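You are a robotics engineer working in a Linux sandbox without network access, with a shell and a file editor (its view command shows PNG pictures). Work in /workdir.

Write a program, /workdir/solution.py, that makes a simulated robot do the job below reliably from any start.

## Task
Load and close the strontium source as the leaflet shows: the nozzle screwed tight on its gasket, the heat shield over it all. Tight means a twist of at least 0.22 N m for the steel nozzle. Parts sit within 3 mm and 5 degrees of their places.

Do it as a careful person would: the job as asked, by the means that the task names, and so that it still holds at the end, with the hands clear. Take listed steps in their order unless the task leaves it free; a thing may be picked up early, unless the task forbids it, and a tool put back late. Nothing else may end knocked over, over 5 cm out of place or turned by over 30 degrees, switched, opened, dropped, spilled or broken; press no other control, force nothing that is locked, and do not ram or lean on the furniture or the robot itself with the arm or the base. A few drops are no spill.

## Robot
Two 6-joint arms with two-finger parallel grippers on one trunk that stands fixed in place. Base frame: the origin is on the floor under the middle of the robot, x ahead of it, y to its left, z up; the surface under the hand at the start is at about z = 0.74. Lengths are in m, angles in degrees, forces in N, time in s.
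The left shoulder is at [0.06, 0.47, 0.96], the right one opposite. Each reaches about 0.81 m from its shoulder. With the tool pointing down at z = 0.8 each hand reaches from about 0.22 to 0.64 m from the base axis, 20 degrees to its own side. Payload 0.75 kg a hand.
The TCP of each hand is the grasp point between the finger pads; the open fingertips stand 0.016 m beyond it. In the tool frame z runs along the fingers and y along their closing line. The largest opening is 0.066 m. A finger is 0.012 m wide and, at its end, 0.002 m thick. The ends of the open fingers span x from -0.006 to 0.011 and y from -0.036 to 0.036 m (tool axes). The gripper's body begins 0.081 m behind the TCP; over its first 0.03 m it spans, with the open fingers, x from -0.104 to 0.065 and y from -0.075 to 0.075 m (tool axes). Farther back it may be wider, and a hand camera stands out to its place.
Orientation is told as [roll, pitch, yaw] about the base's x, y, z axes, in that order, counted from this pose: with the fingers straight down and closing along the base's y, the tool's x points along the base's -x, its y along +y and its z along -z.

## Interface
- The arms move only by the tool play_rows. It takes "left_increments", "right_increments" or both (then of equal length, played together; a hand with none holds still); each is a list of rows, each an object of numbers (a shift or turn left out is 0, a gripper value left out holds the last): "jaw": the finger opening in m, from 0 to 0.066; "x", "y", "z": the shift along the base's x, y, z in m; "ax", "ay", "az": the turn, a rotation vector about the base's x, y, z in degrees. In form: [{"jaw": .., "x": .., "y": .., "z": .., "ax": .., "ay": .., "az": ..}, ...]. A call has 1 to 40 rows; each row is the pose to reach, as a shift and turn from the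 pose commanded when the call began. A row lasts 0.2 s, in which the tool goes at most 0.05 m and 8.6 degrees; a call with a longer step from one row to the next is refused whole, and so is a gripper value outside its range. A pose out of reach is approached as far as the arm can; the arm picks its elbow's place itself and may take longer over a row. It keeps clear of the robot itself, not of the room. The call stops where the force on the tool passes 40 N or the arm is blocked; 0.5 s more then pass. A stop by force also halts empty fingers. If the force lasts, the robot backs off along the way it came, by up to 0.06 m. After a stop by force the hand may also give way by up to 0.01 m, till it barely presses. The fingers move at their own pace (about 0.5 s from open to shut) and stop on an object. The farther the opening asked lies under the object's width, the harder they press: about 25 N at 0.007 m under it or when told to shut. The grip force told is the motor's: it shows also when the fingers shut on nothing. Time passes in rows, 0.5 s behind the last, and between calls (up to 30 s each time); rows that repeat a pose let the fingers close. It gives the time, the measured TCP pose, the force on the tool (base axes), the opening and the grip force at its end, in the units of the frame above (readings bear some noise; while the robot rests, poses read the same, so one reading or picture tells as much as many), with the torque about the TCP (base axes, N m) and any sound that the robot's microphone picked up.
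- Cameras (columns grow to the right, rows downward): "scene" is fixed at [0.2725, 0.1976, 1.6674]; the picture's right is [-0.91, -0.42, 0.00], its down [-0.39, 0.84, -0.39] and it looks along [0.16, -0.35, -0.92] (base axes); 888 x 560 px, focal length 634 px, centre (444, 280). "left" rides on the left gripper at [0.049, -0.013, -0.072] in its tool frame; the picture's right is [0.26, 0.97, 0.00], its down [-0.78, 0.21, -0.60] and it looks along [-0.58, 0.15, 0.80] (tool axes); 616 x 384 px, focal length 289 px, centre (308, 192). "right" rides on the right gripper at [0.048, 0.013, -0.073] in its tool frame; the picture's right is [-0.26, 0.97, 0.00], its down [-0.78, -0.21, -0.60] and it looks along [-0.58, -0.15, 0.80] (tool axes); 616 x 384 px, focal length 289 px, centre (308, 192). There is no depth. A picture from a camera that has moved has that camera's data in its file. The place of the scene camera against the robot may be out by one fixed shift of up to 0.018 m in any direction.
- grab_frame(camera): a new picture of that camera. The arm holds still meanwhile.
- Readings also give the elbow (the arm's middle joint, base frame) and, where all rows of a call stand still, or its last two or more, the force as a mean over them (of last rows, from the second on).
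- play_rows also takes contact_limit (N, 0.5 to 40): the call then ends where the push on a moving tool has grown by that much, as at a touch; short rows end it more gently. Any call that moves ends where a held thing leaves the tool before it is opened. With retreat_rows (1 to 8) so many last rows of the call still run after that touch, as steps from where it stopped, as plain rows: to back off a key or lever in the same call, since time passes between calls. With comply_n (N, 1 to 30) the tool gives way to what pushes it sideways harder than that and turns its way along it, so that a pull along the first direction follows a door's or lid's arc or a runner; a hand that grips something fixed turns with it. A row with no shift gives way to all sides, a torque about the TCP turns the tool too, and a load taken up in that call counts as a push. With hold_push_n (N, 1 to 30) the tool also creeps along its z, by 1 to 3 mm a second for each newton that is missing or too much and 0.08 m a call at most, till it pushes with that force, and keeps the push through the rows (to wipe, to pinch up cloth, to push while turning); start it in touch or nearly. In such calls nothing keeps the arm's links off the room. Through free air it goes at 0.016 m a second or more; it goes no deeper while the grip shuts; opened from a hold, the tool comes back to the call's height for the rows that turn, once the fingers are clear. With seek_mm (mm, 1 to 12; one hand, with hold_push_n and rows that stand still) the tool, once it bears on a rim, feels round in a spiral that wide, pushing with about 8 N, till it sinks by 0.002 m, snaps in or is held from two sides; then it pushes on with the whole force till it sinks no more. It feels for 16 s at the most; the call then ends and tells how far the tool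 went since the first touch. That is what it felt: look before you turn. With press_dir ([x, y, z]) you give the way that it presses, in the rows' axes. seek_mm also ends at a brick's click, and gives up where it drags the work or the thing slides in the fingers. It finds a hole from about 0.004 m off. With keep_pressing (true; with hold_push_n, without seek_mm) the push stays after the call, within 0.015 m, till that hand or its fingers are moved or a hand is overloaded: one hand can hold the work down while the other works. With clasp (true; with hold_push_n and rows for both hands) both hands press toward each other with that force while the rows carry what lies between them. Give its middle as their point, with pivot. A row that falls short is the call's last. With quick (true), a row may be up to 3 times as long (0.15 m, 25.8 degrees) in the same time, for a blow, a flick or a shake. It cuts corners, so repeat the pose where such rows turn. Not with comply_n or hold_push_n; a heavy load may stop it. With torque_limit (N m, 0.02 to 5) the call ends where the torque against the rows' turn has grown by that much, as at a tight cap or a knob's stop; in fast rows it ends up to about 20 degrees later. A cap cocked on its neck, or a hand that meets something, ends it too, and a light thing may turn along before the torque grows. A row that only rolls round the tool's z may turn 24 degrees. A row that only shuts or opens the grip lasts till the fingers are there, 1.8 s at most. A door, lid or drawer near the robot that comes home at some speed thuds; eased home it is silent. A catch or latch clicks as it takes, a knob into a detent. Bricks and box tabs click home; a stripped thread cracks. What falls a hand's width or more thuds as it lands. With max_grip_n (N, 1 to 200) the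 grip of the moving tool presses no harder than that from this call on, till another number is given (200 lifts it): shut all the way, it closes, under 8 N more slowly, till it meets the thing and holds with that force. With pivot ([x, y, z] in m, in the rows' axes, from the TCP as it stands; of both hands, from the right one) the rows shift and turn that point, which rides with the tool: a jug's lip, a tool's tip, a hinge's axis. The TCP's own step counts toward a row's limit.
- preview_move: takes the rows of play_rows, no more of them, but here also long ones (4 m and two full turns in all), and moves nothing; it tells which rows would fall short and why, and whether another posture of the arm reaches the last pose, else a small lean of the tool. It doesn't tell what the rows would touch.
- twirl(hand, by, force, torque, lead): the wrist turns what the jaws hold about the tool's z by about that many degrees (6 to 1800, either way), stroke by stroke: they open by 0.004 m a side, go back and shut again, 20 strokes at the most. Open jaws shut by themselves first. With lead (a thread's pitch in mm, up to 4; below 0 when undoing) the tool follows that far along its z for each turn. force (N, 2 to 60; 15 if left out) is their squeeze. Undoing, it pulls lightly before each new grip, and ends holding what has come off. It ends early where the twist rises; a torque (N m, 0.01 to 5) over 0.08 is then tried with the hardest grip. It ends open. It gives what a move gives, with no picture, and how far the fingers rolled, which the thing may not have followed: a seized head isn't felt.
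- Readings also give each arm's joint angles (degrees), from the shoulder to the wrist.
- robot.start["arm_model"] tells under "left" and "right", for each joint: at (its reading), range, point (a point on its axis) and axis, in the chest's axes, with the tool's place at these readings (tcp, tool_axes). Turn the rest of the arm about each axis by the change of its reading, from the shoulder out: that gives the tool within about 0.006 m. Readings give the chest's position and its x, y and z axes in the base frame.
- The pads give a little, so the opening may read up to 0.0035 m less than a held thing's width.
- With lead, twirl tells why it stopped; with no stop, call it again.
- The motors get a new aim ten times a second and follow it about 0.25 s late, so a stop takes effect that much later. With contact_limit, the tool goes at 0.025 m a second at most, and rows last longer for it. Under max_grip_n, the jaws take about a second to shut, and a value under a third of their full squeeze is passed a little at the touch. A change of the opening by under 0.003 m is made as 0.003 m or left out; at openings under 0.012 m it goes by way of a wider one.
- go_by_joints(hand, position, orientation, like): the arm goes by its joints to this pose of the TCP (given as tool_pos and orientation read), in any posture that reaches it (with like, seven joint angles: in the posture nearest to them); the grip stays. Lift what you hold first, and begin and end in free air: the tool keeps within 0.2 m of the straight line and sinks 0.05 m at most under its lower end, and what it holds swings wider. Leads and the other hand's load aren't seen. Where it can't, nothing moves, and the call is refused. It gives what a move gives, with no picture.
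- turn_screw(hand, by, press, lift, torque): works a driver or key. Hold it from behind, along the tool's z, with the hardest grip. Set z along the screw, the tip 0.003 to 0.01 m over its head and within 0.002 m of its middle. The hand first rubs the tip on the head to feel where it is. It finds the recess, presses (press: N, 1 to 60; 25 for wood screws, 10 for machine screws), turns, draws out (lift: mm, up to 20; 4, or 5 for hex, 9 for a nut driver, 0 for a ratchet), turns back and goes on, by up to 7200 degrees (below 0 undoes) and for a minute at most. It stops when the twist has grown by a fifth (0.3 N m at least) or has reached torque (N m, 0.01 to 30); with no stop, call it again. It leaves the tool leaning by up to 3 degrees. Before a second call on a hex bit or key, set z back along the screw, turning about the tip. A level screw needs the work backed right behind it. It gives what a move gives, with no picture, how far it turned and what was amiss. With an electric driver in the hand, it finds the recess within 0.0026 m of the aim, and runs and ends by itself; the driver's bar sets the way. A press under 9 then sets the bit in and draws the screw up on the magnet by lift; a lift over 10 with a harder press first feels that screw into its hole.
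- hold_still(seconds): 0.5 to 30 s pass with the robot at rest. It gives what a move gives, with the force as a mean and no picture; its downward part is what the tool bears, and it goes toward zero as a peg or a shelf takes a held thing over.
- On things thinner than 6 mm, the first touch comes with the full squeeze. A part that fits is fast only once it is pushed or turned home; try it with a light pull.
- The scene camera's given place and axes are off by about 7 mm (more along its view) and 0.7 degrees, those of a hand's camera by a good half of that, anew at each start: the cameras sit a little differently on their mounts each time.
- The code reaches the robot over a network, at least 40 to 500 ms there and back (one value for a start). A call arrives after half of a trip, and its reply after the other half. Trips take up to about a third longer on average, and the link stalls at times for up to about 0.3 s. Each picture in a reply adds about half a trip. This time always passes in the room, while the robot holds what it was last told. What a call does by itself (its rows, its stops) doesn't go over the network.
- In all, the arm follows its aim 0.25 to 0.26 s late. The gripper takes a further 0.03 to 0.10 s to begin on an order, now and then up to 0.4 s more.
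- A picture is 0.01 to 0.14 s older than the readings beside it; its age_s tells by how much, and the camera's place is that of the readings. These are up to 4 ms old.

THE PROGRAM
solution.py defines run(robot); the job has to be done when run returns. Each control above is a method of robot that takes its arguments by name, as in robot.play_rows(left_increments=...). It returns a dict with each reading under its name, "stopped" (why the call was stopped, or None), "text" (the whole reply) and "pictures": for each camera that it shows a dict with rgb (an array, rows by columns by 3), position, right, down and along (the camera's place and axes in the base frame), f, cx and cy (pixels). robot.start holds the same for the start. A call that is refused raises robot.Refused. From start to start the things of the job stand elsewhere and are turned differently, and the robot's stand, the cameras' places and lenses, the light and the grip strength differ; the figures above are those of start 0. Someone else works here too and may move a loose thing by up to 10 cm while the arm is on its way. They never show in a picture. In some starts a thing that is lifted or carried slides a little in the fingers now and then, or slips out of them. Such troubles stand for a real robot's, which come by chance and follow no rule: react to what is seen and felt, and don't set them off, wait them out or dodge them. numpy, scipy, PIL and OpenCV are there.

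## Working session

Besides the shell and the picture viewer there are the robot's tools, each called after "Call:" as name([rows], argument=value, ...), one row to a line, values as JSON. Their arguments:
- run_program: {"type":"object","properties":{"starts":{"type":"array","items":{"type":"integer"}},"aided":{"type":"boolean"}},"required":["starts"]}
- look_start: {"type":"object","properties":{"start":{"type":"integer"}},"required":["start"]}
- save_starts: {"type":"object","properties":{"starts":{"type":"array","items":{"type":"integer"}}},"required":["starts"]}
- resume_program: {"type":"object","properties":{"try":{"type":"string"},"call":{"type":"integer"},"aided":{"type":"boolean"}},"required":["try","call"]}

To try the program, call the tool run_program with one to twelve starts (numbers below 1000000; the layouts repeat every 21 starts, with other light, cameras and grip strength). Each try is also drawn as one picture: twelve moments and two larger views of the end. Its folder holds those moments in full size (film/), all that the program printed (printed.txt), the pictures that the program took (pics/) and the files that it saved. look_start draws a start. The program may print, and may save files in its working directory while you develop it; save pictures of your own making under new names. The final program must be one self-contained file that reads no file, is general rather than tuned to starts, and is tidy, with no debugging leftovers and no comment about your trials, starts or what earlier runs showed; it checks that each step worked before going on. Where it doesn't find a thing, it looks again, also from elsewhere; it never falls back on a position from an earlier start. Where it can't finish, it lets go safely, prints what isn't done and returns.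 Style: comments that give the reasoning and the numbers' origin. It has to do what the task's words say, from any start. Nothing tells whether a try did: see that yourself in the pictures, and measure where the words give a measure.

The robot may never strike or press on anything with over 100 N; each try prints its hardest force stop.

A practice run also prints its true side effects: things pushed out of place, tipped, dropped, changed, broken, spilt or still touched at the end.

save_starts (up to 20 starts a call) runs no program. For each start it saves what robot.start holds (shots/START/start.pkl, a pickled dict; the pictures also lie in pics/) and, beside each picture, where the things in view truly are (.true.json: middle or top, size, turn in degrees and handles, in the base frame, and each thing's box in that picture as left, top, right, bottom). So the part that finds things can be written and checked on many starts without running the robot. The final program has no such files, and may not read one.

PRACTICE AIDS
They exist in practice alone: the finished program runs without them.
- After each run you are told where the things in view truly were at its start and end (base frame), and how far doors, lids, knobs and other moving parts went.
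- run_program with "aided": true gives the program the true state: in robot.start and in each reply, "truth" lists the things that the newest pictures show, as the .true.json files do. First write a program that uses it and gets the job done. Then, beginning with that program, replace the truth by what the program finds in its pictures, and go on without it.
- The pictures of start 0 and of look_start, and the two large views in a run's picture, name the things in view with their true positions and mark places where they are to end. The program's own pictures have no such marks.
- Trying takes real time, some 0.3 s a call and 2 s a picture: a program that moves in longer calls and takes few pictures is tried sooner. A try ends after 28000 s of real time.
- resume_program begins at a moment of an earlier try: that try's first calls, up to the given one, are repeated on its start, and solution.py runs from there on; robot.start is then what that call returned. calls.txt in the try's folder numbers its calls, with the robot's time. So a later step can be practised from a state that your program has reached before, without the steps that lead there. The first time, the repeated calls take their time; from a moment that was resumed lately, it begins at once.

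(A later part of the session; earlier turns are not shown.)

```bash
cd /workdir && cat src/e_parts.py src/g_plan.py
```

```text
# ------------------------------------------------------------------- parts

# The point between the finger pads that is laid on a part's axis: their middle, 4 mm behind the tips.
PINCH = np.array([4.4, 0, 11]) * MM


class Part:
    """A turned part. Its frame lies in the middle of the end that goes down, with z along its axis.

    sections: (from, to, radius, colour) in mm, measured in calibrated close-ups.
    rings: further circles on its ends, as (height, radius).
    hold: (height, width) of the place where the fingers take it.
    """

    def __init__(self, name, sections, rings, hold):
        self.name = name
        self.sections = [(low * MM, high * MM, radius * MM, colour) for low, high, radius, colour in sections]
        self.rings = np.array(rings).reshape(-1, 2) * MM
        self.grip_height, self.grip_width = np.array(hold) * MM
        self.length = self.sections[-1][1]
        self.radius = max(section[2] for section in self.sections)
        self.key = max(self.sections, key=lambda section: section[2])     # the stoutest section
        # The colour that must not be round it: most parts have the mat there, gasket and slug their black stands.
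        self.apart = self.key[3] if self.key[3] in ("copper", "olive") else "bare"
        self.grip_force = 25 if self.radius > 15 * MM else 15
        self.pose = None                         # where it was last seen at rest
        self.score = 0                           # how well the scene camera made it out there
        self.not_at = []                         # places where a close look did not find it
        self.handled = False

    def middle(self, pose):
        """The middle of the stoutest section."""
        return carry(pose, (self.key[0] + self.key[1]) / 2 * UP)

    def attitudes(self, lying):
        """The poses in which it stands or lies at the origin."""
        if not lying:
            return [np.eye(4)]
        return [frame(self.radius * UP, about_z(angle) @ about_y(np.pi / 2)) @ frame(-self.middle(np.eye(4)))
                for angle in np.arange(0, 360, 15) * DEG]

    def hold(self, lean):
        """Its pose in the tool frame when the fingers take it at this lean from its axis."""
        return invert(frame(self.grip_height * UP, tool_axes(0, lean)) @ frame(-PINCH))

    def hides(self, points, eye):
        return np.any([behind(points, eye, radius - 0.1 * MM, low + 0.05 * MM, high - 0.05 * MM)
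                       for low, high, radius, _ in self.sections], axis=0)

    def shape(self, eye):
        rows = [circle(height * UP, radius, 20) for height, radius in self.rings]
        for low, high, radius, colour in self.sections:
            change = WARM if colour in ("red", "copper") else ANY
            count = int(np.clip(radius / (0.35 * MM), 10, 50))
            rows += [circle(low * UP, radius, count), circle(high * UP, radius, count, change),
                     flanks(eye, radius, low, high, int(np.clip((high - low) / (2 * MM), 1, 20)), change)]
        rows = np.vstack(rows)
        return rows[~self.hides(rows[:, :3], eye)]

    def paint(self, eye, pixel):
        """Groups of points (points, colour, weight) that should show a colour, or with a weight below 0 should not."""
        groups, (_, _, _, main) = [], self.key
        for low, high, radius, colour in self.sections:
            side = np.vstack([circle((low + (high - low) * share) * UP, radius, 12) for share in (0.2, 0.5, 0.8)])
            points = [side[(unit(eye - side[:, :3]) * side[:, 6:9]).sum(1) > 0.3, :3]]
            for height in (low, high):
                inner = max([ring for at, ring in self.rings if at == height], default=0.4 * radius)
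                points.append(circle(height * UP, (inner + radius) / 2, 12)[:, :3])
            points = np.vstack(points)
            points = points[~self.hides(points, eye)]
            if len(points) > 3:
                groups.append((points, colour, 1.0 if colour == main else 0.3))
        rows = self.shape(eye)[::2]
        sight = unit(rows[:, :3] - eye)
        points = rows[:, :3] + unit(np.cross(sight, np.cross(rows[:, 6:9], sight))) * max(3 * pixel, 0.25 * self.radius)
        points = points[~self.hides(2 * points - eye, eye)]
        total = sum(weight for _, _, weight in groups)
        return [(points, colour, weight / total) for points, colour, weight in groups] + [(points, self.apart, -1.5)]

    def balls(self):
        """Balls (place, radius) that fill the part."""
        return np.array([[0, 0, height, radius] for low, high, radius, _ in self.sections
                         for height in np.linspace(min(low + radius, (low + high) / 2), max(high - radius, (low + high) / 2), 3)])

    def posts(self):
        """Upright cylinders (x, y, radius, top) that cover the part where it stands or lies."""
        if self.pose[2, 2] > 0.9:
            return [[*self.pose[:2, 3], radius, self.pose[2, 3] + high] for _, high, radius, _ in self.sections]
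        return [[*carry(self.pose, ball[:3])[:2], ball[3], carry(self.pose, ball[:3])[2] + ball[3]] for ball in self.balls()]


class Ring(Part):
    """A flat ring. Its edges are rounded, so only its outer and inner silhouettes are sharp."""

    def shape(self, eye):
        rows = []
        for radius, side in ((self.radius, 1), (self.rings[0, 1], -1)):
            wall = circle((0, 0, 0), radius, 40, WARM)
            wall[:, 6:9] *= side
            facing = ((eye - wall[:, :3]) * wall[:, 6:9]).sum(1) > 0
            wall[:, 2] = np.where(facing == (eye[2] > 0), 0, self.length)
            rows.append(wall)
        return np.vstack(rows)


class Plate:
    """A flat rectangle of one colour, given by its middle and half of each side."""

    def __init__(self, middle, half_width, half_length, colour, margin):
        self.middle, self.halves = np.array(middle), np.array([half_width, half_length])
        self.colour, self.margin = colour, margin

    def shape(self, eye):
        along = np.linspace(-0.9, 0.9, 14)[:, None]
        return np.vstack([edge(self.middle + side * out + along * run, unit(run), unit(side * out), ANY)
                          for out, run in (self.halves, self.halves[::-1]) for side in (-1, 1)])

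    def paint(self, eye, pixel):
        rows = self.shape(eye)
        return [(rows[:, :3] + side * self.margin * rows[:, 6:9], self.colour, weight)
                for side, weight in ((-0.6, 1.0), (1.0, -1.0))]


# The leaflet is a card tent: half its depth, half its length and its height. Its frame lies on the table
# under the ridge, with x pointing away from the robot; the lower half of its front is looked for.
LEAFLET = np.array([0.0965, 0.21, 0.265])
LEAFLET_FRONT = Plate(LEAFLET * [-0.75, 0, 0.25], LEAFLET * [0.25, 0, 0.25], LEAFLET * [0, 1, 0], "bare", 0.012)
# The loading block's top. The slug stands 4 mm over the table in a hole 57 mm from the block's middle.
BLOCK_TOP = Plate(22 * MM * UP, (0, 21 * MM, 0), (76 * MM, 0, 0), "black", 0.012)
SLUG_HOLE = np.array([57, 0, 4]) * MM
# The gasket lies 18 mm over the table on the shoulder of its peg.
PEG, PEG_SHOULDER = Part("peg", [(0, 4.5, 24, "black"), (4.5, 18, 11.3, "black")], [], (0, 0)), 18 * MM


def likeness(view, thing, pose, shifts, grain=None):
    """For each shift of the pose, how well the picture's colours, and its edges if given, fit the thing (to 1)."""
    scores = np.zeros(len(shifts))
    for points, colour, weight in thing.paint(carry(invert(pose), view.eye), norm(pose[:3, 3] - view.eye) / view.focal):
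        if len(points):
            scores += weight * view.pick(view.project(carry(pose, points) + shifts[:, None]), view.colours[colour]).mean(1)
    return scores if grain is None else (scores + edge_scores(view, thing.shape, pose, shifts, grain)) / 2


def spots(view, colours, size, centre, reach, allowed):
    """The places, on the level of the centre, where a patch of this radius and the first colour stands out
    most from the second colour."""
    line = np.arange(-reach, reach, size / 3)
    places = np.stack(np.meshgrid(line, line, [0.0]), -1)[:, :, 0] + centre
    inner, outer = (view.pick(view.project(places), view.colours[colour]).astype(np.float32) for colour in colours)
    contrast = (cv2.GaussianBlur(inner, (0, 0), 1.8) - cv2.GaussianBlur(outer, (0, 0), 5)).ravel()
    places = places.reshape(-1, 3)
    kept = (contrast > 0.03) & (norm(places - centre) < reach) & allowed(places)
    return places[kept][peaks(places[kept], contrast[kept], 1.5 * size, 8)] if kept.any() else []


def best_match(view, thing, poses, reach, grain):
    """The best (score, pose) of a thing within a level shift of one of these poses."""
    found = []
    for pose in poses:
        shifts = grid(reach, reach / 4)
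        scores = likeness(view, thing, pose, shifts)
        found.append((scores.max(), shifted(pose, shifts[scores.argmax()])))
    finer = []
    for _, pose in sorted(found, key=lambda match: -match[0])[:4]:
        shifts = grid(reach / 2, reach / 12)
        scores = likeness(view, thing, pose, shifts, grain)
        finer.append((scores.max(), shifted(pose, shifts[scores.argmax()])))
    return max(finer, key=lambda match: match[0])


def find_part(view, part, centre, reach, lying, allowed):
    """Matches (score, pose) of a part that stands or lies on the level of the centre."""
    low, high, radius, colour = part.key
    attitudes = part.attitudes(lying)
    height = radius if lying else max(high - radius, (low + high) / 2)
    grain = view.grain(np.clip(0.08 * radius / norm(centre - view.eye) * view.focal, 1, 2.5))
    return [best_match(view, part, [shifted(pose, place - height * UP) for pose in attitudes], 0.5 * radius + 3 * MM, grain)
            for place in spots(view, (colour, part.apart), radius, centre + height * UP, reach, allowed)]


def best_fit(views, part, poses, shifts, spread):
    """The best (score, fit) of a part in close views, starting from these poses and shifts.

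    spread: a function that gives the covariance of a pose. The score is the mean of the likeness and the
    fit's share: over 0.5 for the part itself, under 0.45 for anything else.
    """
    grains, found = [view.grain(2.0) for view in views], []
    for pose in poses:
        scores = sum(likeness(view, part, pose, shifts, grain) for view, grain in zip(views, grains))
        found += [(scores[index], shifted(pose, shifts[index])) for index in peaks(shifts, scores, 4 * MM, 4)]
    fits = [fit_shape(views, part.shape, pose, spread(pose)) for _, pose in sorted(found, key=lambda match: -match[0])[:8]]
    scores = [(fit.share + np.mean([likeness(view, part, fit.pose, np.zeros((1, 3)), grain) for view, grain in zip(views, grains)])) / 2
              for fit in fits]
    return max(zip(scores, fits), key=lambda match: match[0])


def fit_resting(views, part, guess, reach):
    """The (score, fit) of a part that rests within a level shift of a guess."""
    middle, lying = part.middle(guess), tilt_of(guess) > 45 * DEG
    poses = [shifted(pose, middle - part.middle(pose)) for pose in part.attitudes(lying)]
    sigmas = [5 * MM, 5 * MM, 1.2 * MM, 0.3 * DEG, 0.3 * DEG, (8 if lying else 0.1) * DEG]
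    pixel = norm(middle - views[-1].eye) / views[-1].focal
    return best_fit(views, part, poses, grid(reach, (5 if lying else 3) * pixel),
                    lambda pose: spread_about(pose, frame(part.middle(pose)), sigmas))


def fit_held(views, part, tool, hold):
    """The (score, fit) of a part in the fingers: it may slide along their faces and swing about their closing line."""
    pinch = tool @ frame(PINCH)
    poses = [pinch @ frame(axes=about_y(swing)) @ frame(-PINCH) @ hold for swing in np.arange(-24, 25, 3) * DEG]
    shifts = grid(10 * MM, 1.2 * MM)[:, [0, 2, 1]] @ tool[:3, :3].T
    sigmas = [4 * MM, 0.8 * MM, 4 * MM, 2 * DEG, 6 * DEG, 2 * DEG]
    return best_fit(views, part, poses, shifts, lambda pose: spread_about(pose, pinch, sigmas))


def find_leaflet(view, source):
    """It stands behind the source and faces the robot, give or take 30 degrees."""
    shifts, found = grid(0.24, 0.008), []
    for angle in np.arange(-30, 31, 3) * DEG:
        pose = frame([source[0, 3] + 0.28, source[1, 3], TABLE], about_z(angle))
        scores = likeness(view, LEAFLET_FRONT, pose, shifts)
        found.append((scores.max(), shifted(pose, shifts[scores.argmax()])))
    pose = max(found, key=lambda match: match[0])[1]
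    return best_match(view, LEAFLET_FRONT, [pose @ frame(axes=about_z(k * DEG)) for k in (-2, -1, 0, 1, 2)], 0.012, view.grain(1.5))


def find_block(view, slug, centre, reach, allowed):
    """The loading block's (score, pose), turned so that the slug is at the end that its x axis points to."""
    grain, turns = view.grain(1.2), [about_z(angle) for angle in np.arange(0, 180, 6) * DEG]
    matches = [best_match(view, BLOCK_TOP, [frame(place - BLOCK_TOP.middle, axes) for axes in turns], 0.035, grain)
               for place in spots(view, ("black", "bare"), 0.035, centre + BLOCK_TOP.middle, reach, allowed)]
    if not matches:
        return 0, None
    score, pose = max(matches, key=lambda match: match[0])
    score, pose = best_match(view, BLOCK_TOP, [pose @ frame(axes=about_z(k * DEG)) for k in (-3, -1, 1, 3)], 0.012, grain)
    ends = [pose, pose @ frame(axes=about_z(np.pi))]
    return score, max(ends, key=lambda end: best_match(view, slug, [end @ frame(SLUG_HOLE)], 0.008, grain)[0])


def make_parts():
    heater = [(0, 32, 3.75, "steel"), (32, 47, 6, "red")]
    return [Part("first heater", heater, [], (40, 12)),
            Part("second heater", heater, [], (40, 12)),
            Part("crucible", [(0, 47.3, 9, "white")], [(47.3, 6.1)], (41, 18)),
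            Part("slug", [(0, 53.2, 5.9, "olive")], [(54.2, 4.9)], (48, 12)),
            Ring("gasket", [(0, 1.7, 13.25, "copper")], [(1.7, 9.55), (0, 9.55)], (1.5, 26.5)),
            Part("nozzle", [(0, 35, 17.5, "steel"), (35, 38, 15.5, "steel"), (38, 44, 4.5, "brass")], [(0, 13.6), (10, 17.5)], (26, 35)),
            Part("shield", [(0, 92.5, 38.2, "steel"), (92.5, 115, 14, "steel")], [(115, 8.8)], (103, 28))]


# The fingers open by this much more than a part's width to take it, and to let it go.
TAKING_ROOM, LEAVING_ROOM = 14 * MM, 7 * MM
# The hand comes and goes along its fingers by this much, and lifts a part by as much.
BACK_OFF = 45 * MM
# A screwing stroke has at most this many poses, 7.5 degrees apart.
STROKE = 21


class Seat:
    """Where a part goes. Heights are those of its lower end: seated, where the close fit begins (gate),
    and where it clears all that stands on the source (clear)."""

    def __init__(self, place, gate, clear, bite=2 * MM, play=2 * MM):
        self.place, self.gate, self.clear = np.array(place), gate, clear
        self.bite, self.play = bite, play        # the part is in when it is this far past the gate and this near the axis

    def at(self, height):
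        return np.r_[self.place[:2], height]


def backed(tool, by=BACK_OFF):
    return shifted(tool, -by * tool[:3, 2])


def awkwardness(arm, tools):
    """What it costs to bring the tool to these poses: about 1 for a posture that is just comfortable."""
    costs = []
    for tool in tools:
        joints = arm.joints_for(tool)
        if ease(joints) < 1 * DEG:
            return np.inf
        costs.append((max(0, 25 * DEG - ease(joints)) / (10 * DEG)) ** 2 + (joints[3] / (70 * DEG)) ** 2 + (joints[5] / (90 * DEG)) ** 2)
    return max(costs)


def tightness(arm, clearance, tools, widths):
    """What it costs that the hand comes near to things."""
    least = min(clearance(arm_balls(arm, arm.joints_for(tool), width)) for tool in tools for width in widths)
    return np.inf if least < 0 else (max(0, 6 * MM - least) / (2.5 * MM)) ** 2


def cheapest(options, extra):
    """The least (cost, option), where each (cost, option) gets an extra cost that is slow to work out."""
    best = (np.inf, None)
    for cost, option in sorted(options, key=lambda pair: pair[0]):
        if cost >= best[0]:
            break
        best = min(best, (cost + extra(option), option), key=lambda pair: pair[0])
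    return best


def spun_tools(pose, hold):
    """The tool's poses all round a part's axis."""
    return [pose @ frame(axes=about_z(spin)) @ invert(hold) for spin in np.arange(0, 360, 7.5) * DEG]


def plan_taking(room, arm, part, hold):
    """The (cost, tool pose) for taking a part from where it rests."""
    clearance, width = room.checker(), part.grip_width + TAKING_ROOM
    options = [(awkwardness(arm, [tool, backed(tool), shifted(tool, BACK_OFF * UP)]), tool) for tool in spun_tools(part.pose, hold)]
    return cheapest(options, lambda tool: tightness(arm, clearance, [tool, backed(tool, 0.02), backed(tool)], [width]))


def plan_seating(room, arm, part, hold, seat):
    """The (cost, tool pose) for letting a part go at its seat, or a little over it where the fingers have no room."""
    clearance, options = room.checker(but=part), []
    for tool in spun_tools(frame(seat.place), hold):
        cost = awkwardness(arm, [tool, shifted(tool, (seat.clear + 0.025 - seat.place[2]) * UP), backed(tool)])
        options += [(cost + (drop / (5 * MM)) ** 2, shifted(tool, drop * UP)) for drop in np.array([0, 2, 4, 6, 9, 12, 16]) * MM
                    if drop <= max(4 * MM, (seat.gate - seat.place[2]) / 2)]
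    widths = [part.grip_width, part.grip_width + LEAVING_ROOM]
    return cheapest(options, lambda tool: tightness(arm, clearance, [tool, backed(tool, 0.02)], widths))


def plan_grasp(room, part, seat, arms):
    """The (arm, tool pose, hold) that serves best both where the part rests and at its seat."""
    def cost_of(option):
        arm, lean = option
        taking = plan_taking(room, arm, part, part.hold(lean))[0]
        return taking if np.isinf(taking) else taking + plan_seating(room, arm, part, part.hold(lean), seat)[0]

    # At a lean of 15 degrees the hand's own camera sees both the part's lower end and its seat.
    options = [(((lean - 15 * DEG) / (25 * DEG)) ** 2, (arm, lean)) for arm in arms for lean in np.arange(-90, 106, 7.5) * DEG]
    cost, option = cheapest(options, cost_of)
    if option is None:
        raise Trouble("no hand can bring the %s to its seat" % part.name)
    arm, lean = option
    LOG('   plan', part.name, arm.name, round(lean / DEG), 'cost %.1f' % cost)
    return arm, plan_taking(room, arm, part, part.hold(lean))[1], part.hold(lean)


def plan_strokes(room, part, arms):
    """The arm and its tool poses for the longest easy turn of a seated part, clockwise seen from above.

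    Where the source is too far to be reached from straight above, the hand leans and sweeps round a cone.
    """
    clearance, options = room.checker(but=part), []
    for arm, lean in itertools.product(arms, np.arange(0, 41, 5) * DEG):
        tools, run = spun_tools(part.pose, part.hold(lean))[::-1], []
        for tool in tools + tools[:STROKE]:
            joints = arm.joints_for(tool)
            fits = ease(joints) > 4 * DEG and ease(arm.joints_for(backed(tool))) > 0 \
                and clearance(arm_balls(arm, joints, part.grip_width + TAKING_ROOM)) > 1 * MM
            run = (run + [tool])[-STROKE:] if fits else []
            if len(run) > 4:
                options.append((lean / (4 * DEG) - len(run) + awkwardness(arm, [run[0], run[-1]]), arm, run))
    if not options:
        raise Trouble("no hand can turn the %s" % part.name)
    return min(options, key=lambda option: option[0])[1:]
```

```bash
cd /workdir && cat src/f_room.py src/d_calib.py
```

```text
# ---------------------------------------------------------------- planning

# Balls (x, y, z, radius in mm, margins included) that cover a finger, y counted from its inner face,
# and the rest of the hand: rail, both camera housings and the wrist.
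FINGER_BALLS = np.array([(x, y, z, 1.2) for z, xs, ys in ((14.5, (0.3, 4.6, 9), (1,)), (8, (-2, 4, 10.5), (1.3, 4.2)))
                         for x in xs for y in ys]
                        + [(x, 5.5, 0, 4.5) for x in (-3, 3.5, 10)] + [(x, 9, -13, 8) for x in (-5, 2.5, 10)]
                        + [(-5, 14, -30, 13), (9, 14, -30, 13), (-9, 21, -52, 21), (13, 21, -52, 21)]) * MM
HAND_BALLS = np.array([(x, y, -97, 26) for x in (-14, 14) for y in (-56, -19, 19, 56)]
                      + [(52, y, -78, 22) for y in (-12, 12)] + [(-85, y, -106, 27) for y in (-8, 8)]
                      + [(-50, 0, -112, 26), (0, 0, -140, 42), (0, 0, -195, 42)]) * MM
# A posture drawn in toward the shoulder, whatever the waist and the rolls: the hand is 0.3 m over the table.
TUCKED = np.array([np.nan, -25, 112, np.nan, 85, np.nan]) * DEG
PARKED = {name: frame([0.25, 0.5 * side, 1.08], tool_axes(0.15 * side, 0)) for name, side in SIDE.items()}


def moved_balls(pose, balls):
    return np.c_[carry(pose, balls[:, :3]), balls[:, 3]]


def arm_balls(arm, joints, width, loaded=False):
    """Balls in the base frame that cover an arm and, if loaded, what it holds."""
    tool = arm.pose_at(joints)
    fingers = FINGER_BALLS + [0, width / 2, 0, 0]
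    load = [moved_balls(arm.hold, arm.part.balls())] if loaded and arm.part else []
    hand = np.vstack([fingers, fingers * [1, -1, 1, 1], HAND_BALLS] + load)
    elbow, wrist = elbow_of(arm.name, joints + arm.zero), carry(tool, -HAND * UP)
    forearm = np.c_[np.linspace(elbow, wrist, 6)[:-1], np.full(5, 0.045)]
    return np.vstack([moved_balls(tool, hand), forearm])


def behind_balls(balls, points, eye):
    sight, offset = unit(eye - points), balls[:, :3] - points[:, None]
    along = np.maximum((offset * sight[:, None]).sum(-1), 0)
    return ((offset ** 2).sum(-1) - along ** 2 < balls[:, 3] ** 2).any(1)


def behind_part(part, pose, points, eye):
    return part.hides(carry(invert(pose), points), carry(invert(pose), eye))


def behind_posts(posts, points, eye):
    return np.any([behind(points, eye, radius, TABLE - 0.01, top, (x, y)) for x, y, radius, top in posts], axis=0)


class Room:
    """What the arms must keep off, and ways round it."""

    def __init__(self, arms, parts):
        self.arms, self.parts = arms, parts
        self.source = self.leaflet = None
        self.stands = {}                         # the posts of the slug's block and of the gasket's peg, by part

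    def other(self, arm):
        return next(one for one in self.arms if one is not arm)

    def source_posts(self):
        """Upright cylinders (x, y, radius, top): base plate, flange, body and neck."""
        x, y, top = self.source[:3, 3]
        return [[x, y, PLATE_RADIUS, TABLE + PLATE_HEIGHT], [x, y, FLANGE_RADIUS, top - BODY_HEIGHT + 2 * MM],
                [x, y, BODY_RADIUS, top], [x, y, NECK_RADIUS, top + NECK_HEIGHT]]

    def posts(self, but=None):
        posts = self.source_posts() + [post for stand in self.stands.values() for post in stand]
        resting = [part for part in self.parts if part.pose is not None and part is not but]
        return np.array(posts + [post for part in resting for post in part.posts()])

    def over_leaflet(self, points):
        x, y, z = np.moveaxis(carry(invert(self.leaflet), points), -1, 0)
        slope = (np.abs(x) * LEAFLET[2] + z * LEAFLET[0] - LEAFLET[0] * LEAFLET[2]) / np.hypot(LEAFLET[0], LEAFLET[2])
        return np.max([slope, np.abs(y) - LEAFLET[1], z - LEAFLET[2]], axis=0)

    def behind_leaflet(self, points, eye):
        return (self.over_leaflet(points + unit(eye - points) * np.arange(0, 0.4, 0.02)[:, None, None]) < 0.005).any(0)

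    def screened(self, view, but):
        """The view, knowing what all things but one (a part, or None for the source) hide in it."""
        view = copy.copy(view)
        poses = {part: part.pose for part in self.parts} | {arm.part: arm.pose @ arm.hold for arm in self.arms if arm.part}
        view.screens = [partial(behind_part, part, pose) for part, pose in poses.items() if part is not but and pose is not None]
        view.screens += [partial(behind_balls, arm_balls(arm, arm.joints, arm.width)) for arm in self.arms if arm is not view.arm]
        if but is not None:
            view.screens.append(partial(behind_posts, self.source_posts()[1:] + self.stands.get(but, [])))
        return view

    def checker(self, arm=None, but=None, coming=()):
        """A function that tells by how much balls clear the things but one. For an arm's balls it minds the
        other arm too, where it is and at the tool poses that it is coming to."""
        posts, other = self.posts(but), self.other(arm)
        others = np.vstack([arm_balls(other, joints, other.width, loaded=True)
                            for joints in [other.joints] + [other.joints_for(tool) for tool in coming]])
        # The neighbouring job's chassis (0.1 m high) and plugs begin 0.33 m to the source's right.
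        edge_y, edge_x = self.source[1, 3] - 0.325, self.source[0, 3] + 0.02

        def clearance(balls):
            place, radius = balls[:, :3], balls[:, 3]
            beside, over = norm(place[:, None, :2] - posts[:, :2]) - posts[:, 2], place[:, 2:] - posts[:, 3]
            free = [np.where((beside > 0) & (over > 0), np.hypot(beside, over), np.maximum(beside, over)).min(1),
                    place[:, 2] - TABLE,
                    np.maximum(place[:, 1] - edge_y, place[:, 2] - TABLE - 0.02),
                    np.max([place[:, 1] - edge_y, edge_x - place[:, 0], place[:, 2] - TABLE - 0.11], axis=0),
                    self.over_leaflet(place) - 0.008]
            if arm:
                free.append((norm(place[:, None] - others[:, :3]) - others[:, 3]).min(1) - 0.012)
            return (np.min(free, axis=0) - radius).min()

        return clearance

    def route(self, arm, goal):
        """Joint readings, a row each, from here to a posture; None if there is no free way.

        The way is the shortest through a few postures: both ends drawn back, raised or tucked in.
        """
        clearance = self.checker(arm)
        postures = [arm.joints, goal]
        for joints, far_end in zip(postures[:2], postures[::-1]):
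            tool = arm.pose_at(joints)
            postures += [arm.joints_for(shifted(backed(tool, back), rise * UP))
                         for back, rise in itertools.product((0, 0.05, 0.12), (0, 0.07, 0.15)) if back or rise]
            postures += [joints + share * np.nan_to_num(TUCKED - joints) for share in (0.3, 0.6, 1)]
            postures.append(np.r_[joints[0], np.where(np.isnan(TUCKED), far_end, TUCKED)[1:]])
        postures[2:] = [joints for joints in postures[2:] if ease(joints) > 0]

        def free(joints):
            return clearance(arm_balls(arm, joints, max(arm.width, arm.jaw), loaded=True))

        def rows(start, end):
            span = max(np.abs(end - start).max() / (6 * DEG), norm(arm.pose_at(start)[:3, 3] - arm.pose_at(end)[:3, 3]) / 0.03)
            return int(span) + 1

        def lack(joints):
            # Fast moves stray by a centimetre or so; near its ends a way need be no freer than they are.
            wanted = [at_end + 0.15 * norm(arm.pose_at(joints)[:3, 3] - place) - 2 * MM for place, at_end in ends]
            return max(min([0.02] + wanted) - free(joints), 0)

        ends = [(arm.pose_at(joints)[:3, 3], free(joints)) for joints in postures[:2]]
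        lengths, lacks = np.array([[rows(a, b) + 2.0 for a in postures] for b in postures]), {}
        while True:
            # Only the legs of the way that is shortest so far are checked; a tight one then counts as longer.
            before, corners = dijkstra(lengths, indices=1, return_predecessors=True)[1], [0]
            while corners[-1] != 1:
                corners.append(before[corners[-1]])
            legs = list(zip(corners, corners[1:]))
            if all(leg in lacks for leg in legs):
                break
            for a, b in set(legs) - set(lacks):
                lacks[a, b] = lacks[b, a] = max(map(lack, np.linspace(postures[a], postures[b], 2 * rows(postures[a], postures[b]) + 1)))
                lengths[a, b] = lengths[b, a] = lengths[a, b] + 4000 * lacks[a, b]
        LOG('      route', arm.name, corners, 'lack %.1f' % (max(lacks[leg] for leg in legs) / MM))
        if max(lacks[leg] for leg in legs) > 0.012:
            return None
        # Each leg's first row repeats the corner, so that the trailing arm does not cut it.
        return [joints for a, b in legs for joints in np.linspace(postures[a], postures[b], rows(postures[a], postures[b]) + 1)][1:]

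    def travel(self, arm, pose, jaw=None):
        path = self.route(arm, arm.joints_for(pose))
        if path is None:
            raise Trouble("there is no free way for the %s arm" % arm.name)
        # A short last row brings the arm gently to rest.
        arm.follow(path[:-1] + [0.2 * ([arm.joints] + path)[-2] + 0.8 * path[-1], path[-1]], jaw, rest=2)

    def park(self, arm):
        """Out of the scene camera's and the other arm's way."""
        if norm(arm.pose[:3, 3] - PARKED[arm.name][:3, 3]) > 0.05:
            self.travel(arm, PARKED[arm.name])

    def visit(self, arm, target, azimuth, lean, distance, tilt=0.0, jaw=OPEN, coming=()):
        """Go to a free pose, as like the wished one as may be, whose camera sees the target over the fingertips."""
        clearance, blocked = self.checker(arm, coming=coming), []
        sight = arm.mount[:3, :3] @ unit(np.array([0, -0.4, 1.0]))
        changes = itertools.product(np.arange(-75, 76, 15) * DEG, np.arange(-40, 61, 10) * DEG, np.arange(0, 0.16, 0.025))
        for swing, more, farther in sorted(changes, key=lambda c: c[0] ** 2 + c[1] ** 2 + (8 * c[2]) ** 2):
            axes = tool_axes(azimuth + swing, lean + more) @ about_x(tilt)
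            pose = frame(target - axes @ (arm.mount[:3, 3] + sight * (distance + farther)), axes)
            joints, ray = arm.joints_for(pose), np.linspace(target, carry(pose, arm.mount[:3, 3]), 12)[3:]
            if ease(joints) < 0 or any(np.abs(joints - tried).max() < 20 * DEG for tried in blocked) or len(blocked) > 3:
                continue
            if clearance(arm_balls(arm, joints, OPEN)) > 0.012 and self.checker(arm)(np.c_[ray, np.zeros(9)]) > 0:
                if self.route(arm, joints):
                    LOG('      visit', arm.name, round(swing / DEG), round(more / DEG), farther, (joints / DEG).round())
                    return self.travel(arm, pose, jaw)
                blocked.append(joints)
        raise Trouble("the %s hand cannot get a view" % arm.name)


# ------------------------------------------------------------- calibration

# How far the joints may be from their readings (one sigma): the wrist's rolls are off the most.
ZERO_SPREAD = np.array([1.5, 1.0, 1.0, 3.0, 2.0, 4.0]) * DEG
MOUNT_SPREAD = np.array([4 * MM] * 3 + [0.25 * DEG] * 3)
# The source's height is known; the scene camera tells its place and turn only roughly.
SOURCE_SPREAD = np.array([0.03, 0.03, 0.5 * MM, 10 * DEG])


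class Calibration:
    """Finds the joints' offsets, the cameras' mounts and the source's pose from views of source and fingers."""

    def __init__(self, arms, source):
        self.arms, self.sights = arms, []
        self.source = source
        self.values = np.r_[source[:2, 3], BODY_TOP, bearing(source[:3, 0]), np.zeros(24)]
        self.expected = self.values.copy()

    def add(self, view, fit, fingers=False):
        spin = np.kron(np.eye(2), view.pose[:3, :3].T)
        # The readings' rounding and the joints' creep add about 0.2 mm and 0.08 degrees to each view.
        spread = np.linalg.inv(spin @ fit.information @ spin.T + np.eye(6)) + np.diag([0.2 * MM] * 3 + [0.08 * DEG] * 3) ** 2
        self.sights.append((view.arm, None if fingers else view.joints, invert(view.pose) @ fit.pose,
                            np.linalg.cholesky(np.linalg.inv(spread)).T))

    def unpack(self, values):
        parts = {arm: values[4 + 12 * k:16 + 12 * k] for k, arm in enumerate(self.arms)}
        return frame(values[:3], about_z(values[3])), parts

    def misses(self, values):
        source, parts = self.unpack(values)
        from_tool = {arm: invert(nudged(arm.given_mount, part[6:])) for arm, part in parts.items()}
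        rows = []
        for arm, joints, seen, white in self.sights:
            in_tool = np.eye(4) if joints is None else invert(forward(arm.name, joints + parts[arm][:6])) @ source
            rows.append(white @ gap(seen, from_tool[arm] @ in_tool))
        return np.concatenate(rows)

    def solve(self):
        """Gauss-Newton steps, in which views that disagree with the rest count less and less."""
        prior = np.diag(np.r_[SOURCE_SPREAD, ZERO_SPREAD, MOUNT_SPREAD, ZERO_SPREAD, MOUNT_SPREAD] ** -2.0)
        for tolerance in (1e3, 30, 6, 3, 3):
            miss = self.misses(self.values)
            slope = np.array([self.misses(self.values + step) - miss for step in np.eye(28) * 1e-6]).T / 1e-6
            weight = 1 / (1 + (miss / tolerance) ** 2)
            self.values = self.values - np.linalg.solve(slope.T * weight @ slope + prior,
                                                        slope.T * weight @ miss + prior @ (self.values - self.expected))
        self.source, parts = self.unpack(self.values)
        for arm, part in parts.items():
            arm.zero, arm.mount = part[:6], nudged(arm.given_mount, part[6:])
```

Call:
run_program(starts=[2,4,6,11,14,16], aided=true)

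```text
start 2: the program ran to its end; ended at 394 s after 192 calls; force stops 0; side effects: src slug is still touched; picture: runs/010_start2/film.png
truly, at the start (base frame, m): cartridge heater middle [0.584, 0.17, 0.763], turned -100.0 degrees; cartridge heater middle [0.527, 0.43, 0.763], turned -34.0 degrees; white crucible middle [0.654, 0.22, 0.764], turned 96.0 degrees; strontium slug middle [0.423, 0.284, 0.771], turned -109.0 degrees; nozzle gasket middle [0.331, 0.132, 0.759], turned -64.0 degrees; heat shield middle [0.596, -0.071, 0.797], turned -19.0 degrees; steel nozzle middle [0.308, 0.041, 0.757], turned -99.0 degrees; loading block middle [0.441, 0.338, 0.751], turned -109.0 degrees; gasket peg middle [0.331, 0.132, 0.751], turned -64.0 degrees; blue patch lead middle [0.371, -0.245, 0.743]; blue plug middle [0.481, -0.278, 0.746], turned -90.0 degrees; yellow plug middle [0.481, -0.353, 0.746], turned -90.0 degrees
truly, at the end (base frame, m): cartridge heater middle [0.475, 0.192, 0.806], turned -142.0 degrees; cartridge heater middle [0.475, 0.138, 0.806], turned -101.0 degrees; white crucible middle [0.475, 0.165, 0.818], turned 39.0 degrees; strontium slug middle [0.476, 0.165, 0.893], turned -110.0 degrees; nozzle gasket middle [0.331, 0.132, 0.759], turned -64.0 degrees; heat shield middle [0.596, -0.071, 0.797], turned -19.0 degrees; steel nozzle middle [0.308, 0.041, 0.757], turned -99.0 degrees; gasket peg middle [0.331, 0.132, 0.751], turned -64.0 degrees; loading block middle [0.442, 0.338, 0.751], turned -108.0 degrees; source leaflet middle [0.811, 0.129, 0.873], turned -90.0 degrees; blue plug middle [0.481, -0.212, 0.746], turned -90.0 degrees; blue patch lead middle [0.371, -0.245, 0.743]; blue plug middle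 [0.481, -0.278, 0.746], turned -90.0 degrees
 self.measure(arm)
  File "solution.py", line 1529, in measure
    raise Trouble("the %s cannot be made out in the fingers" % part.name)
<run_path>.Trouble: the slug cannot be made out in the fingers

start 4: the program ran to its end; ended at 830 s after 497 calls; force stops 0; side effects: none; picture: runs/010_start4/film.png
truly, at the start (base frame, m): cartridge heater middle [0.358, 0.113, 0.763], turned 169.0 degrees; cartridge heater middle [0.327, 0.05, 0.763], turned 106.0 degrees; white crucible middle [0.589, 0.129, 0.764], turned 138.0 degrees; strontium slug middle [0.566, 0.203, 0.771], turned -75.0 degrees; nozzle gasket middle [0.469, -0.054, 0.759], turned -64.0 degrees; heat shield middle [0.48, -0.19, 0.797], turned -177.0 degrees; steel nozzle middle [0.351, -0.141, 0.757], turned -102.0 degrees; gasket peg middle [0.469, -0.054, 0.751], turned -64.0 degrees; blue patch lead middle [0.371, -0.345, 0.743]; loading block middle [0.552, 0.259, 0.751], turned -75.0 degrees
truly, at the end (base frame, m): strontium slug middle [0.58, 0.001, 0.746], turned 40.0 degrees; heat shield middle [0.475, 0.065, 0.835], turned 159.0 degrees; steel nozzle middle [0.475, 0.065, 0.842], turned -88.0 degrees; blue patch lead middle [0.371, -0.345, 0.743]; yellow plug middle [0.481, -0.453, 0.746], turned -90.0 degrees; blue plug middle [0.481, -0.378, 0.746], turned -90.0 degrees

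start 6: the program ran to its end; ended at 829 s after 432 calls; force stops 0; side effects: none; picture: runs/010_start6/film.png
truly, at the start (base frame, m): cartridge heater middle [0.569, -0.158, 0.763], turned -168.0 degrees; cartridge heater middle [0.609, -0.091, 0.763], turned 106.0 degrees; white crucible middle [0.539, 0.063, 0.764], turned -129.0 degrees; strontium slug middle [0.42, 0.041, 0.771], turned -58.0 degrees; nozzle gasket middle [0.302, -0.096, 0.759], turned -98.0 degrees; heat shield middle [0.502, -0.348, 0.797], turned 21.0 degrees; steel nozzle middle [0.494, -0.256, 0.757], turned 166.0 degrees; loading block middle [0.39, 0.09, 0.751], turned -58.0 degrees; gasket peg middle [0.302, -0.096, 0.751], turned -98.0 degrees; blue plug middle [0.481, -0.462, 0.746], turned -90.0 degrees; blue patch lead middle [0.371, -0.495, 0.743]; blue plug middle [0.481, -0.528, 0.746], turned -90.0 degrees
truly, at the end (base frame, m): heat shield middle [0.475, -0.085, 0.835], turned 55.0 degrees; steel nozzle middle [0.475, -0.085, 0.842], turned -175.0 degrees; blue patch lead middle [0.371, -0.495, 0.743]; blue plug middle [0.481, -0.528, 0.746], turned -90.0 degrees; blue plug middle [0.481, -0.462, 0.746], turned -90.0 degrees; yellow plug middle [0.481, -0.603, 0.746], turned -90.0 degrees

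start 11: the program ran to its end; ended at 226 s after 113 calls; force stops 0; side effects: none; picture: runs/010_start11/film.png
truly, at the start (base frame, m): cartridge heater middle [0.433, -0.082, 0.763], turned 22.0 degrees; cartridge heater middle [0.527, 0.208, 0.763], turned -109.0 degrees; white crucible middle [0.35, -0.032, 0.764], turned 176.0 degrees; strontium slug middle [0.352, 0.148, 0.771], turned -122.0 degrees; nozzle gasket middle [0.325, -0.099, 0.759], turned -60.0 degrees; heat shield middle [0.559, -0.12, 0.797], turned 141.0 degrees; steel nozzle middle [0.565, 0.081, 0.757], turned 59.0 degrees; loading block middle [0.382, 0.196, 0.751], turned -122.0 degrees; gasket peg middle [0.325, -0.099, 0.751], turned -60.0 degrees; blue patch lead middle [0.371, -0.395, 0.743]; blue plug middle [0.481, -0.362, 0.746], turned -90.0 degrees
truly, at the end (base frame, m): cartridge heater middle [0.475, -0.012, 0.806], turned 6.0 degrees; cartridge heater middle [0.475, 0.042, 0.806], turned -144.0 degrees; white crucible middle [0.35, -0.032, 0.764], turned 176.0 degrees; strontium slug middle [0.352, 0.148, 0.771], turned -122.0 degrees; nozzle gasket middle [0.325, -0.099, 0.759], turned -60.0 degrees; heat shield middle [0.559, -0.12, 0.797], turned 141.0 degrees; steel nozzle middle [0.565, 0.081, 0.757], turned 59.0 degrees; blue patch lead middle [0.371, -0.395, 0.743]; yellow plug middle [0.481, -0.503, 0.746], turned -90.0 degrees; blue plug middle [0.481, -0.428, 0.746], turned -90.0 degrees; blue plug middle [0.481, -0.362, 0.746], turned -90.0 degrees
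~~~~~~~~^^^^^^
  File "solution.py", line 1654, in install
    self.insert(arm, seat)
                ^^^
UnboundLocalError: cannot access local variable 'arm' where it is not associated with a value

start 14: the program ran to its end; ended at 559 s after 351 calls; force stops 0; side effects: none; picture: runs/010_start14/film.png
truly, at the start (base frame, m): cartridge heater middle [0.418, 0.142, 0.763], turned -97.0 degrees; cartridge heater middle [0.566, -0.098, 0.763], turned 98.0 degrees; white crucible middle [0.359, 0.013, 0.764], turned 141.0 degrees; strontium slug middle [0.498, 0.05, 0.771], turned -115.0 degrees; nozzle gasket middle [0.371, -0.181, 0.759], turned -126.0 degrees; heat shield middle [0.485, -0.25, 0.797], turned 93.0 degrees; steel nozzle middle [0.396, -0.294, 0.757], turned 6.0 degrees; loading block middle [0.522, 0.102, 0.751], turned -115.0 degrees; gasket peg middle [0.371, -0.181, 0.751], turned -126.0 degrees; blue plug middle [0.481, -0.462, 0.746], turned -90.0 degrees; blue patch lead middle [0.371, -0.495, 0.743]
truly, at the end (base frame, m): cartridge heater middle [0.475, -0.112, 0.806], turned -83.0 degrees; cartridge heater middle [0.475, -0.058, 0.806], turned 130.0 degrees; white crucible middle [0.475, -0.085, 0.817], turned 120.0 degrees; strontium slug middle [0.475, -0.085, 0.825], turned -150.0 degrees; nozzle gasket middle [0.475, -0.085, 0.829], turned -101.0 degrees; heat shield middle [0.485, -0.25, 0.797], turned 93.0 degrees; steel nozzle middle [0.396, -0.294, 0.757], turned 6.0 degrees; gasket peg middle [0.371, -0.184, 0.751], turned -125.0 degrees; blue patch lead middle [0.371, -0.495, 0.743]; blue plug middle [0.481, -0.462, 0.746], turned -90.0 degrees; blue plug middle [0.481, -0.528,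 0.746], turned -90.0 degrees; yellow plug middle [0.481, -0.603, 0.746], turned -90.0 degrees; loading block middle [0.522, 0.101, 0.751], turned -115.0 degrees; source leaflet middle [0.759, -0.074, 0.873], turned -94.0 degrees
rip(arm)
    ~~~~~~~~~~~~~~~^^^^^
  File "solution.py", line 1513, in check_grip
    raise Trouble("the %s is not in the fingers" % arm.part.name)
<run_path>.Trouble: the nozzle is not in the fingers

start 16: the program ran to its end; ended at 363 s after 200 calls; force stops 0; side effects: src slug is still touched; src slug does not stay where it was left; picture: runs/010_start16/film.png
truly, at the start (base frame, m): cartridge heater middle [0.361, 0.184, 0.763], turned 131.0 degrees; cartridge heater middle [0.603, 0.196, 0.763], turned 37.0 degrees; white crucible middle [0.576, 0.141, 0.764], turned 131.0 degrees; strontium slug middle [0.522, 0.221, 0.771], turned -78.0 degrees; nozzle gasket middle [0.466, -0.121, 0.759], turned -61.0 degrees; heat shield middle [0.558, -0.092, 0.797], turned -7.0 degrees; steel nozzle middle [0.318, 0.027, 0.757], turned -102.0 degrees; gasket peg middle [0.466, -0.121, 0.751], turned -61.0 degrees; loading block middle [0.509, 0.276, 0.751], turned -78.0 degrees; blue patch lead middle [0.371, -0.345, 0.743]; blue plug middle [0.481, -0.312, 0.746], turned -90.0 degrees; blue plug middle [0.481, -0.378, 0.746], turned -90.0 degrees; yellow plug middle [0.481, -0.453, 0.746], turned -90.0 degrees
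truly, at the end (base frame, m): cartridge heater middle [0.475, 0.038, 0.806], turned 136.0 degrees; cartridge heater middle [0.475, 0.092, 0.806], turned 4.0 degrees; white crucible middle [0.475, 0.065, 0.818], turned 120.0 degrees; strontium slug middle [0.475, 0.064, 0.862], turned -92.0 degrees; nozzle gasket middle [0.466, -0.121, 0.759], turned -61.0 degrees; heat shield middle [0.558, -0.092, 0.797], turned -7.0 degrees; steel nozzle middle [0.318, 0.027, 0.757], turned -102.0 degrees; gasket peg middle [0.466, -0.121, 0.751], turned -61.0 degrees; loading block middle [0.509, 0.276, 0.751], turned -78.0 degrees; source leaflet middle [0.79, 0.083, 0.873], turned -97.0 degrees; blue plug middle [0.481, -0.312, 0.746], turned -90.0 degrees; blue patch lead middle [0.371, -0.345, 0.743]; blue plug middle [0.481, -0.378, 0.746], turned -90.0 degrees
 self.measure(arm)
  File "solution.py", line 1529, in measure
    raise Trouble("the %s cannot be made out in the fingers" % part.name)
<run_path>.Trouble: the slug cannot be made out in the fingers
```

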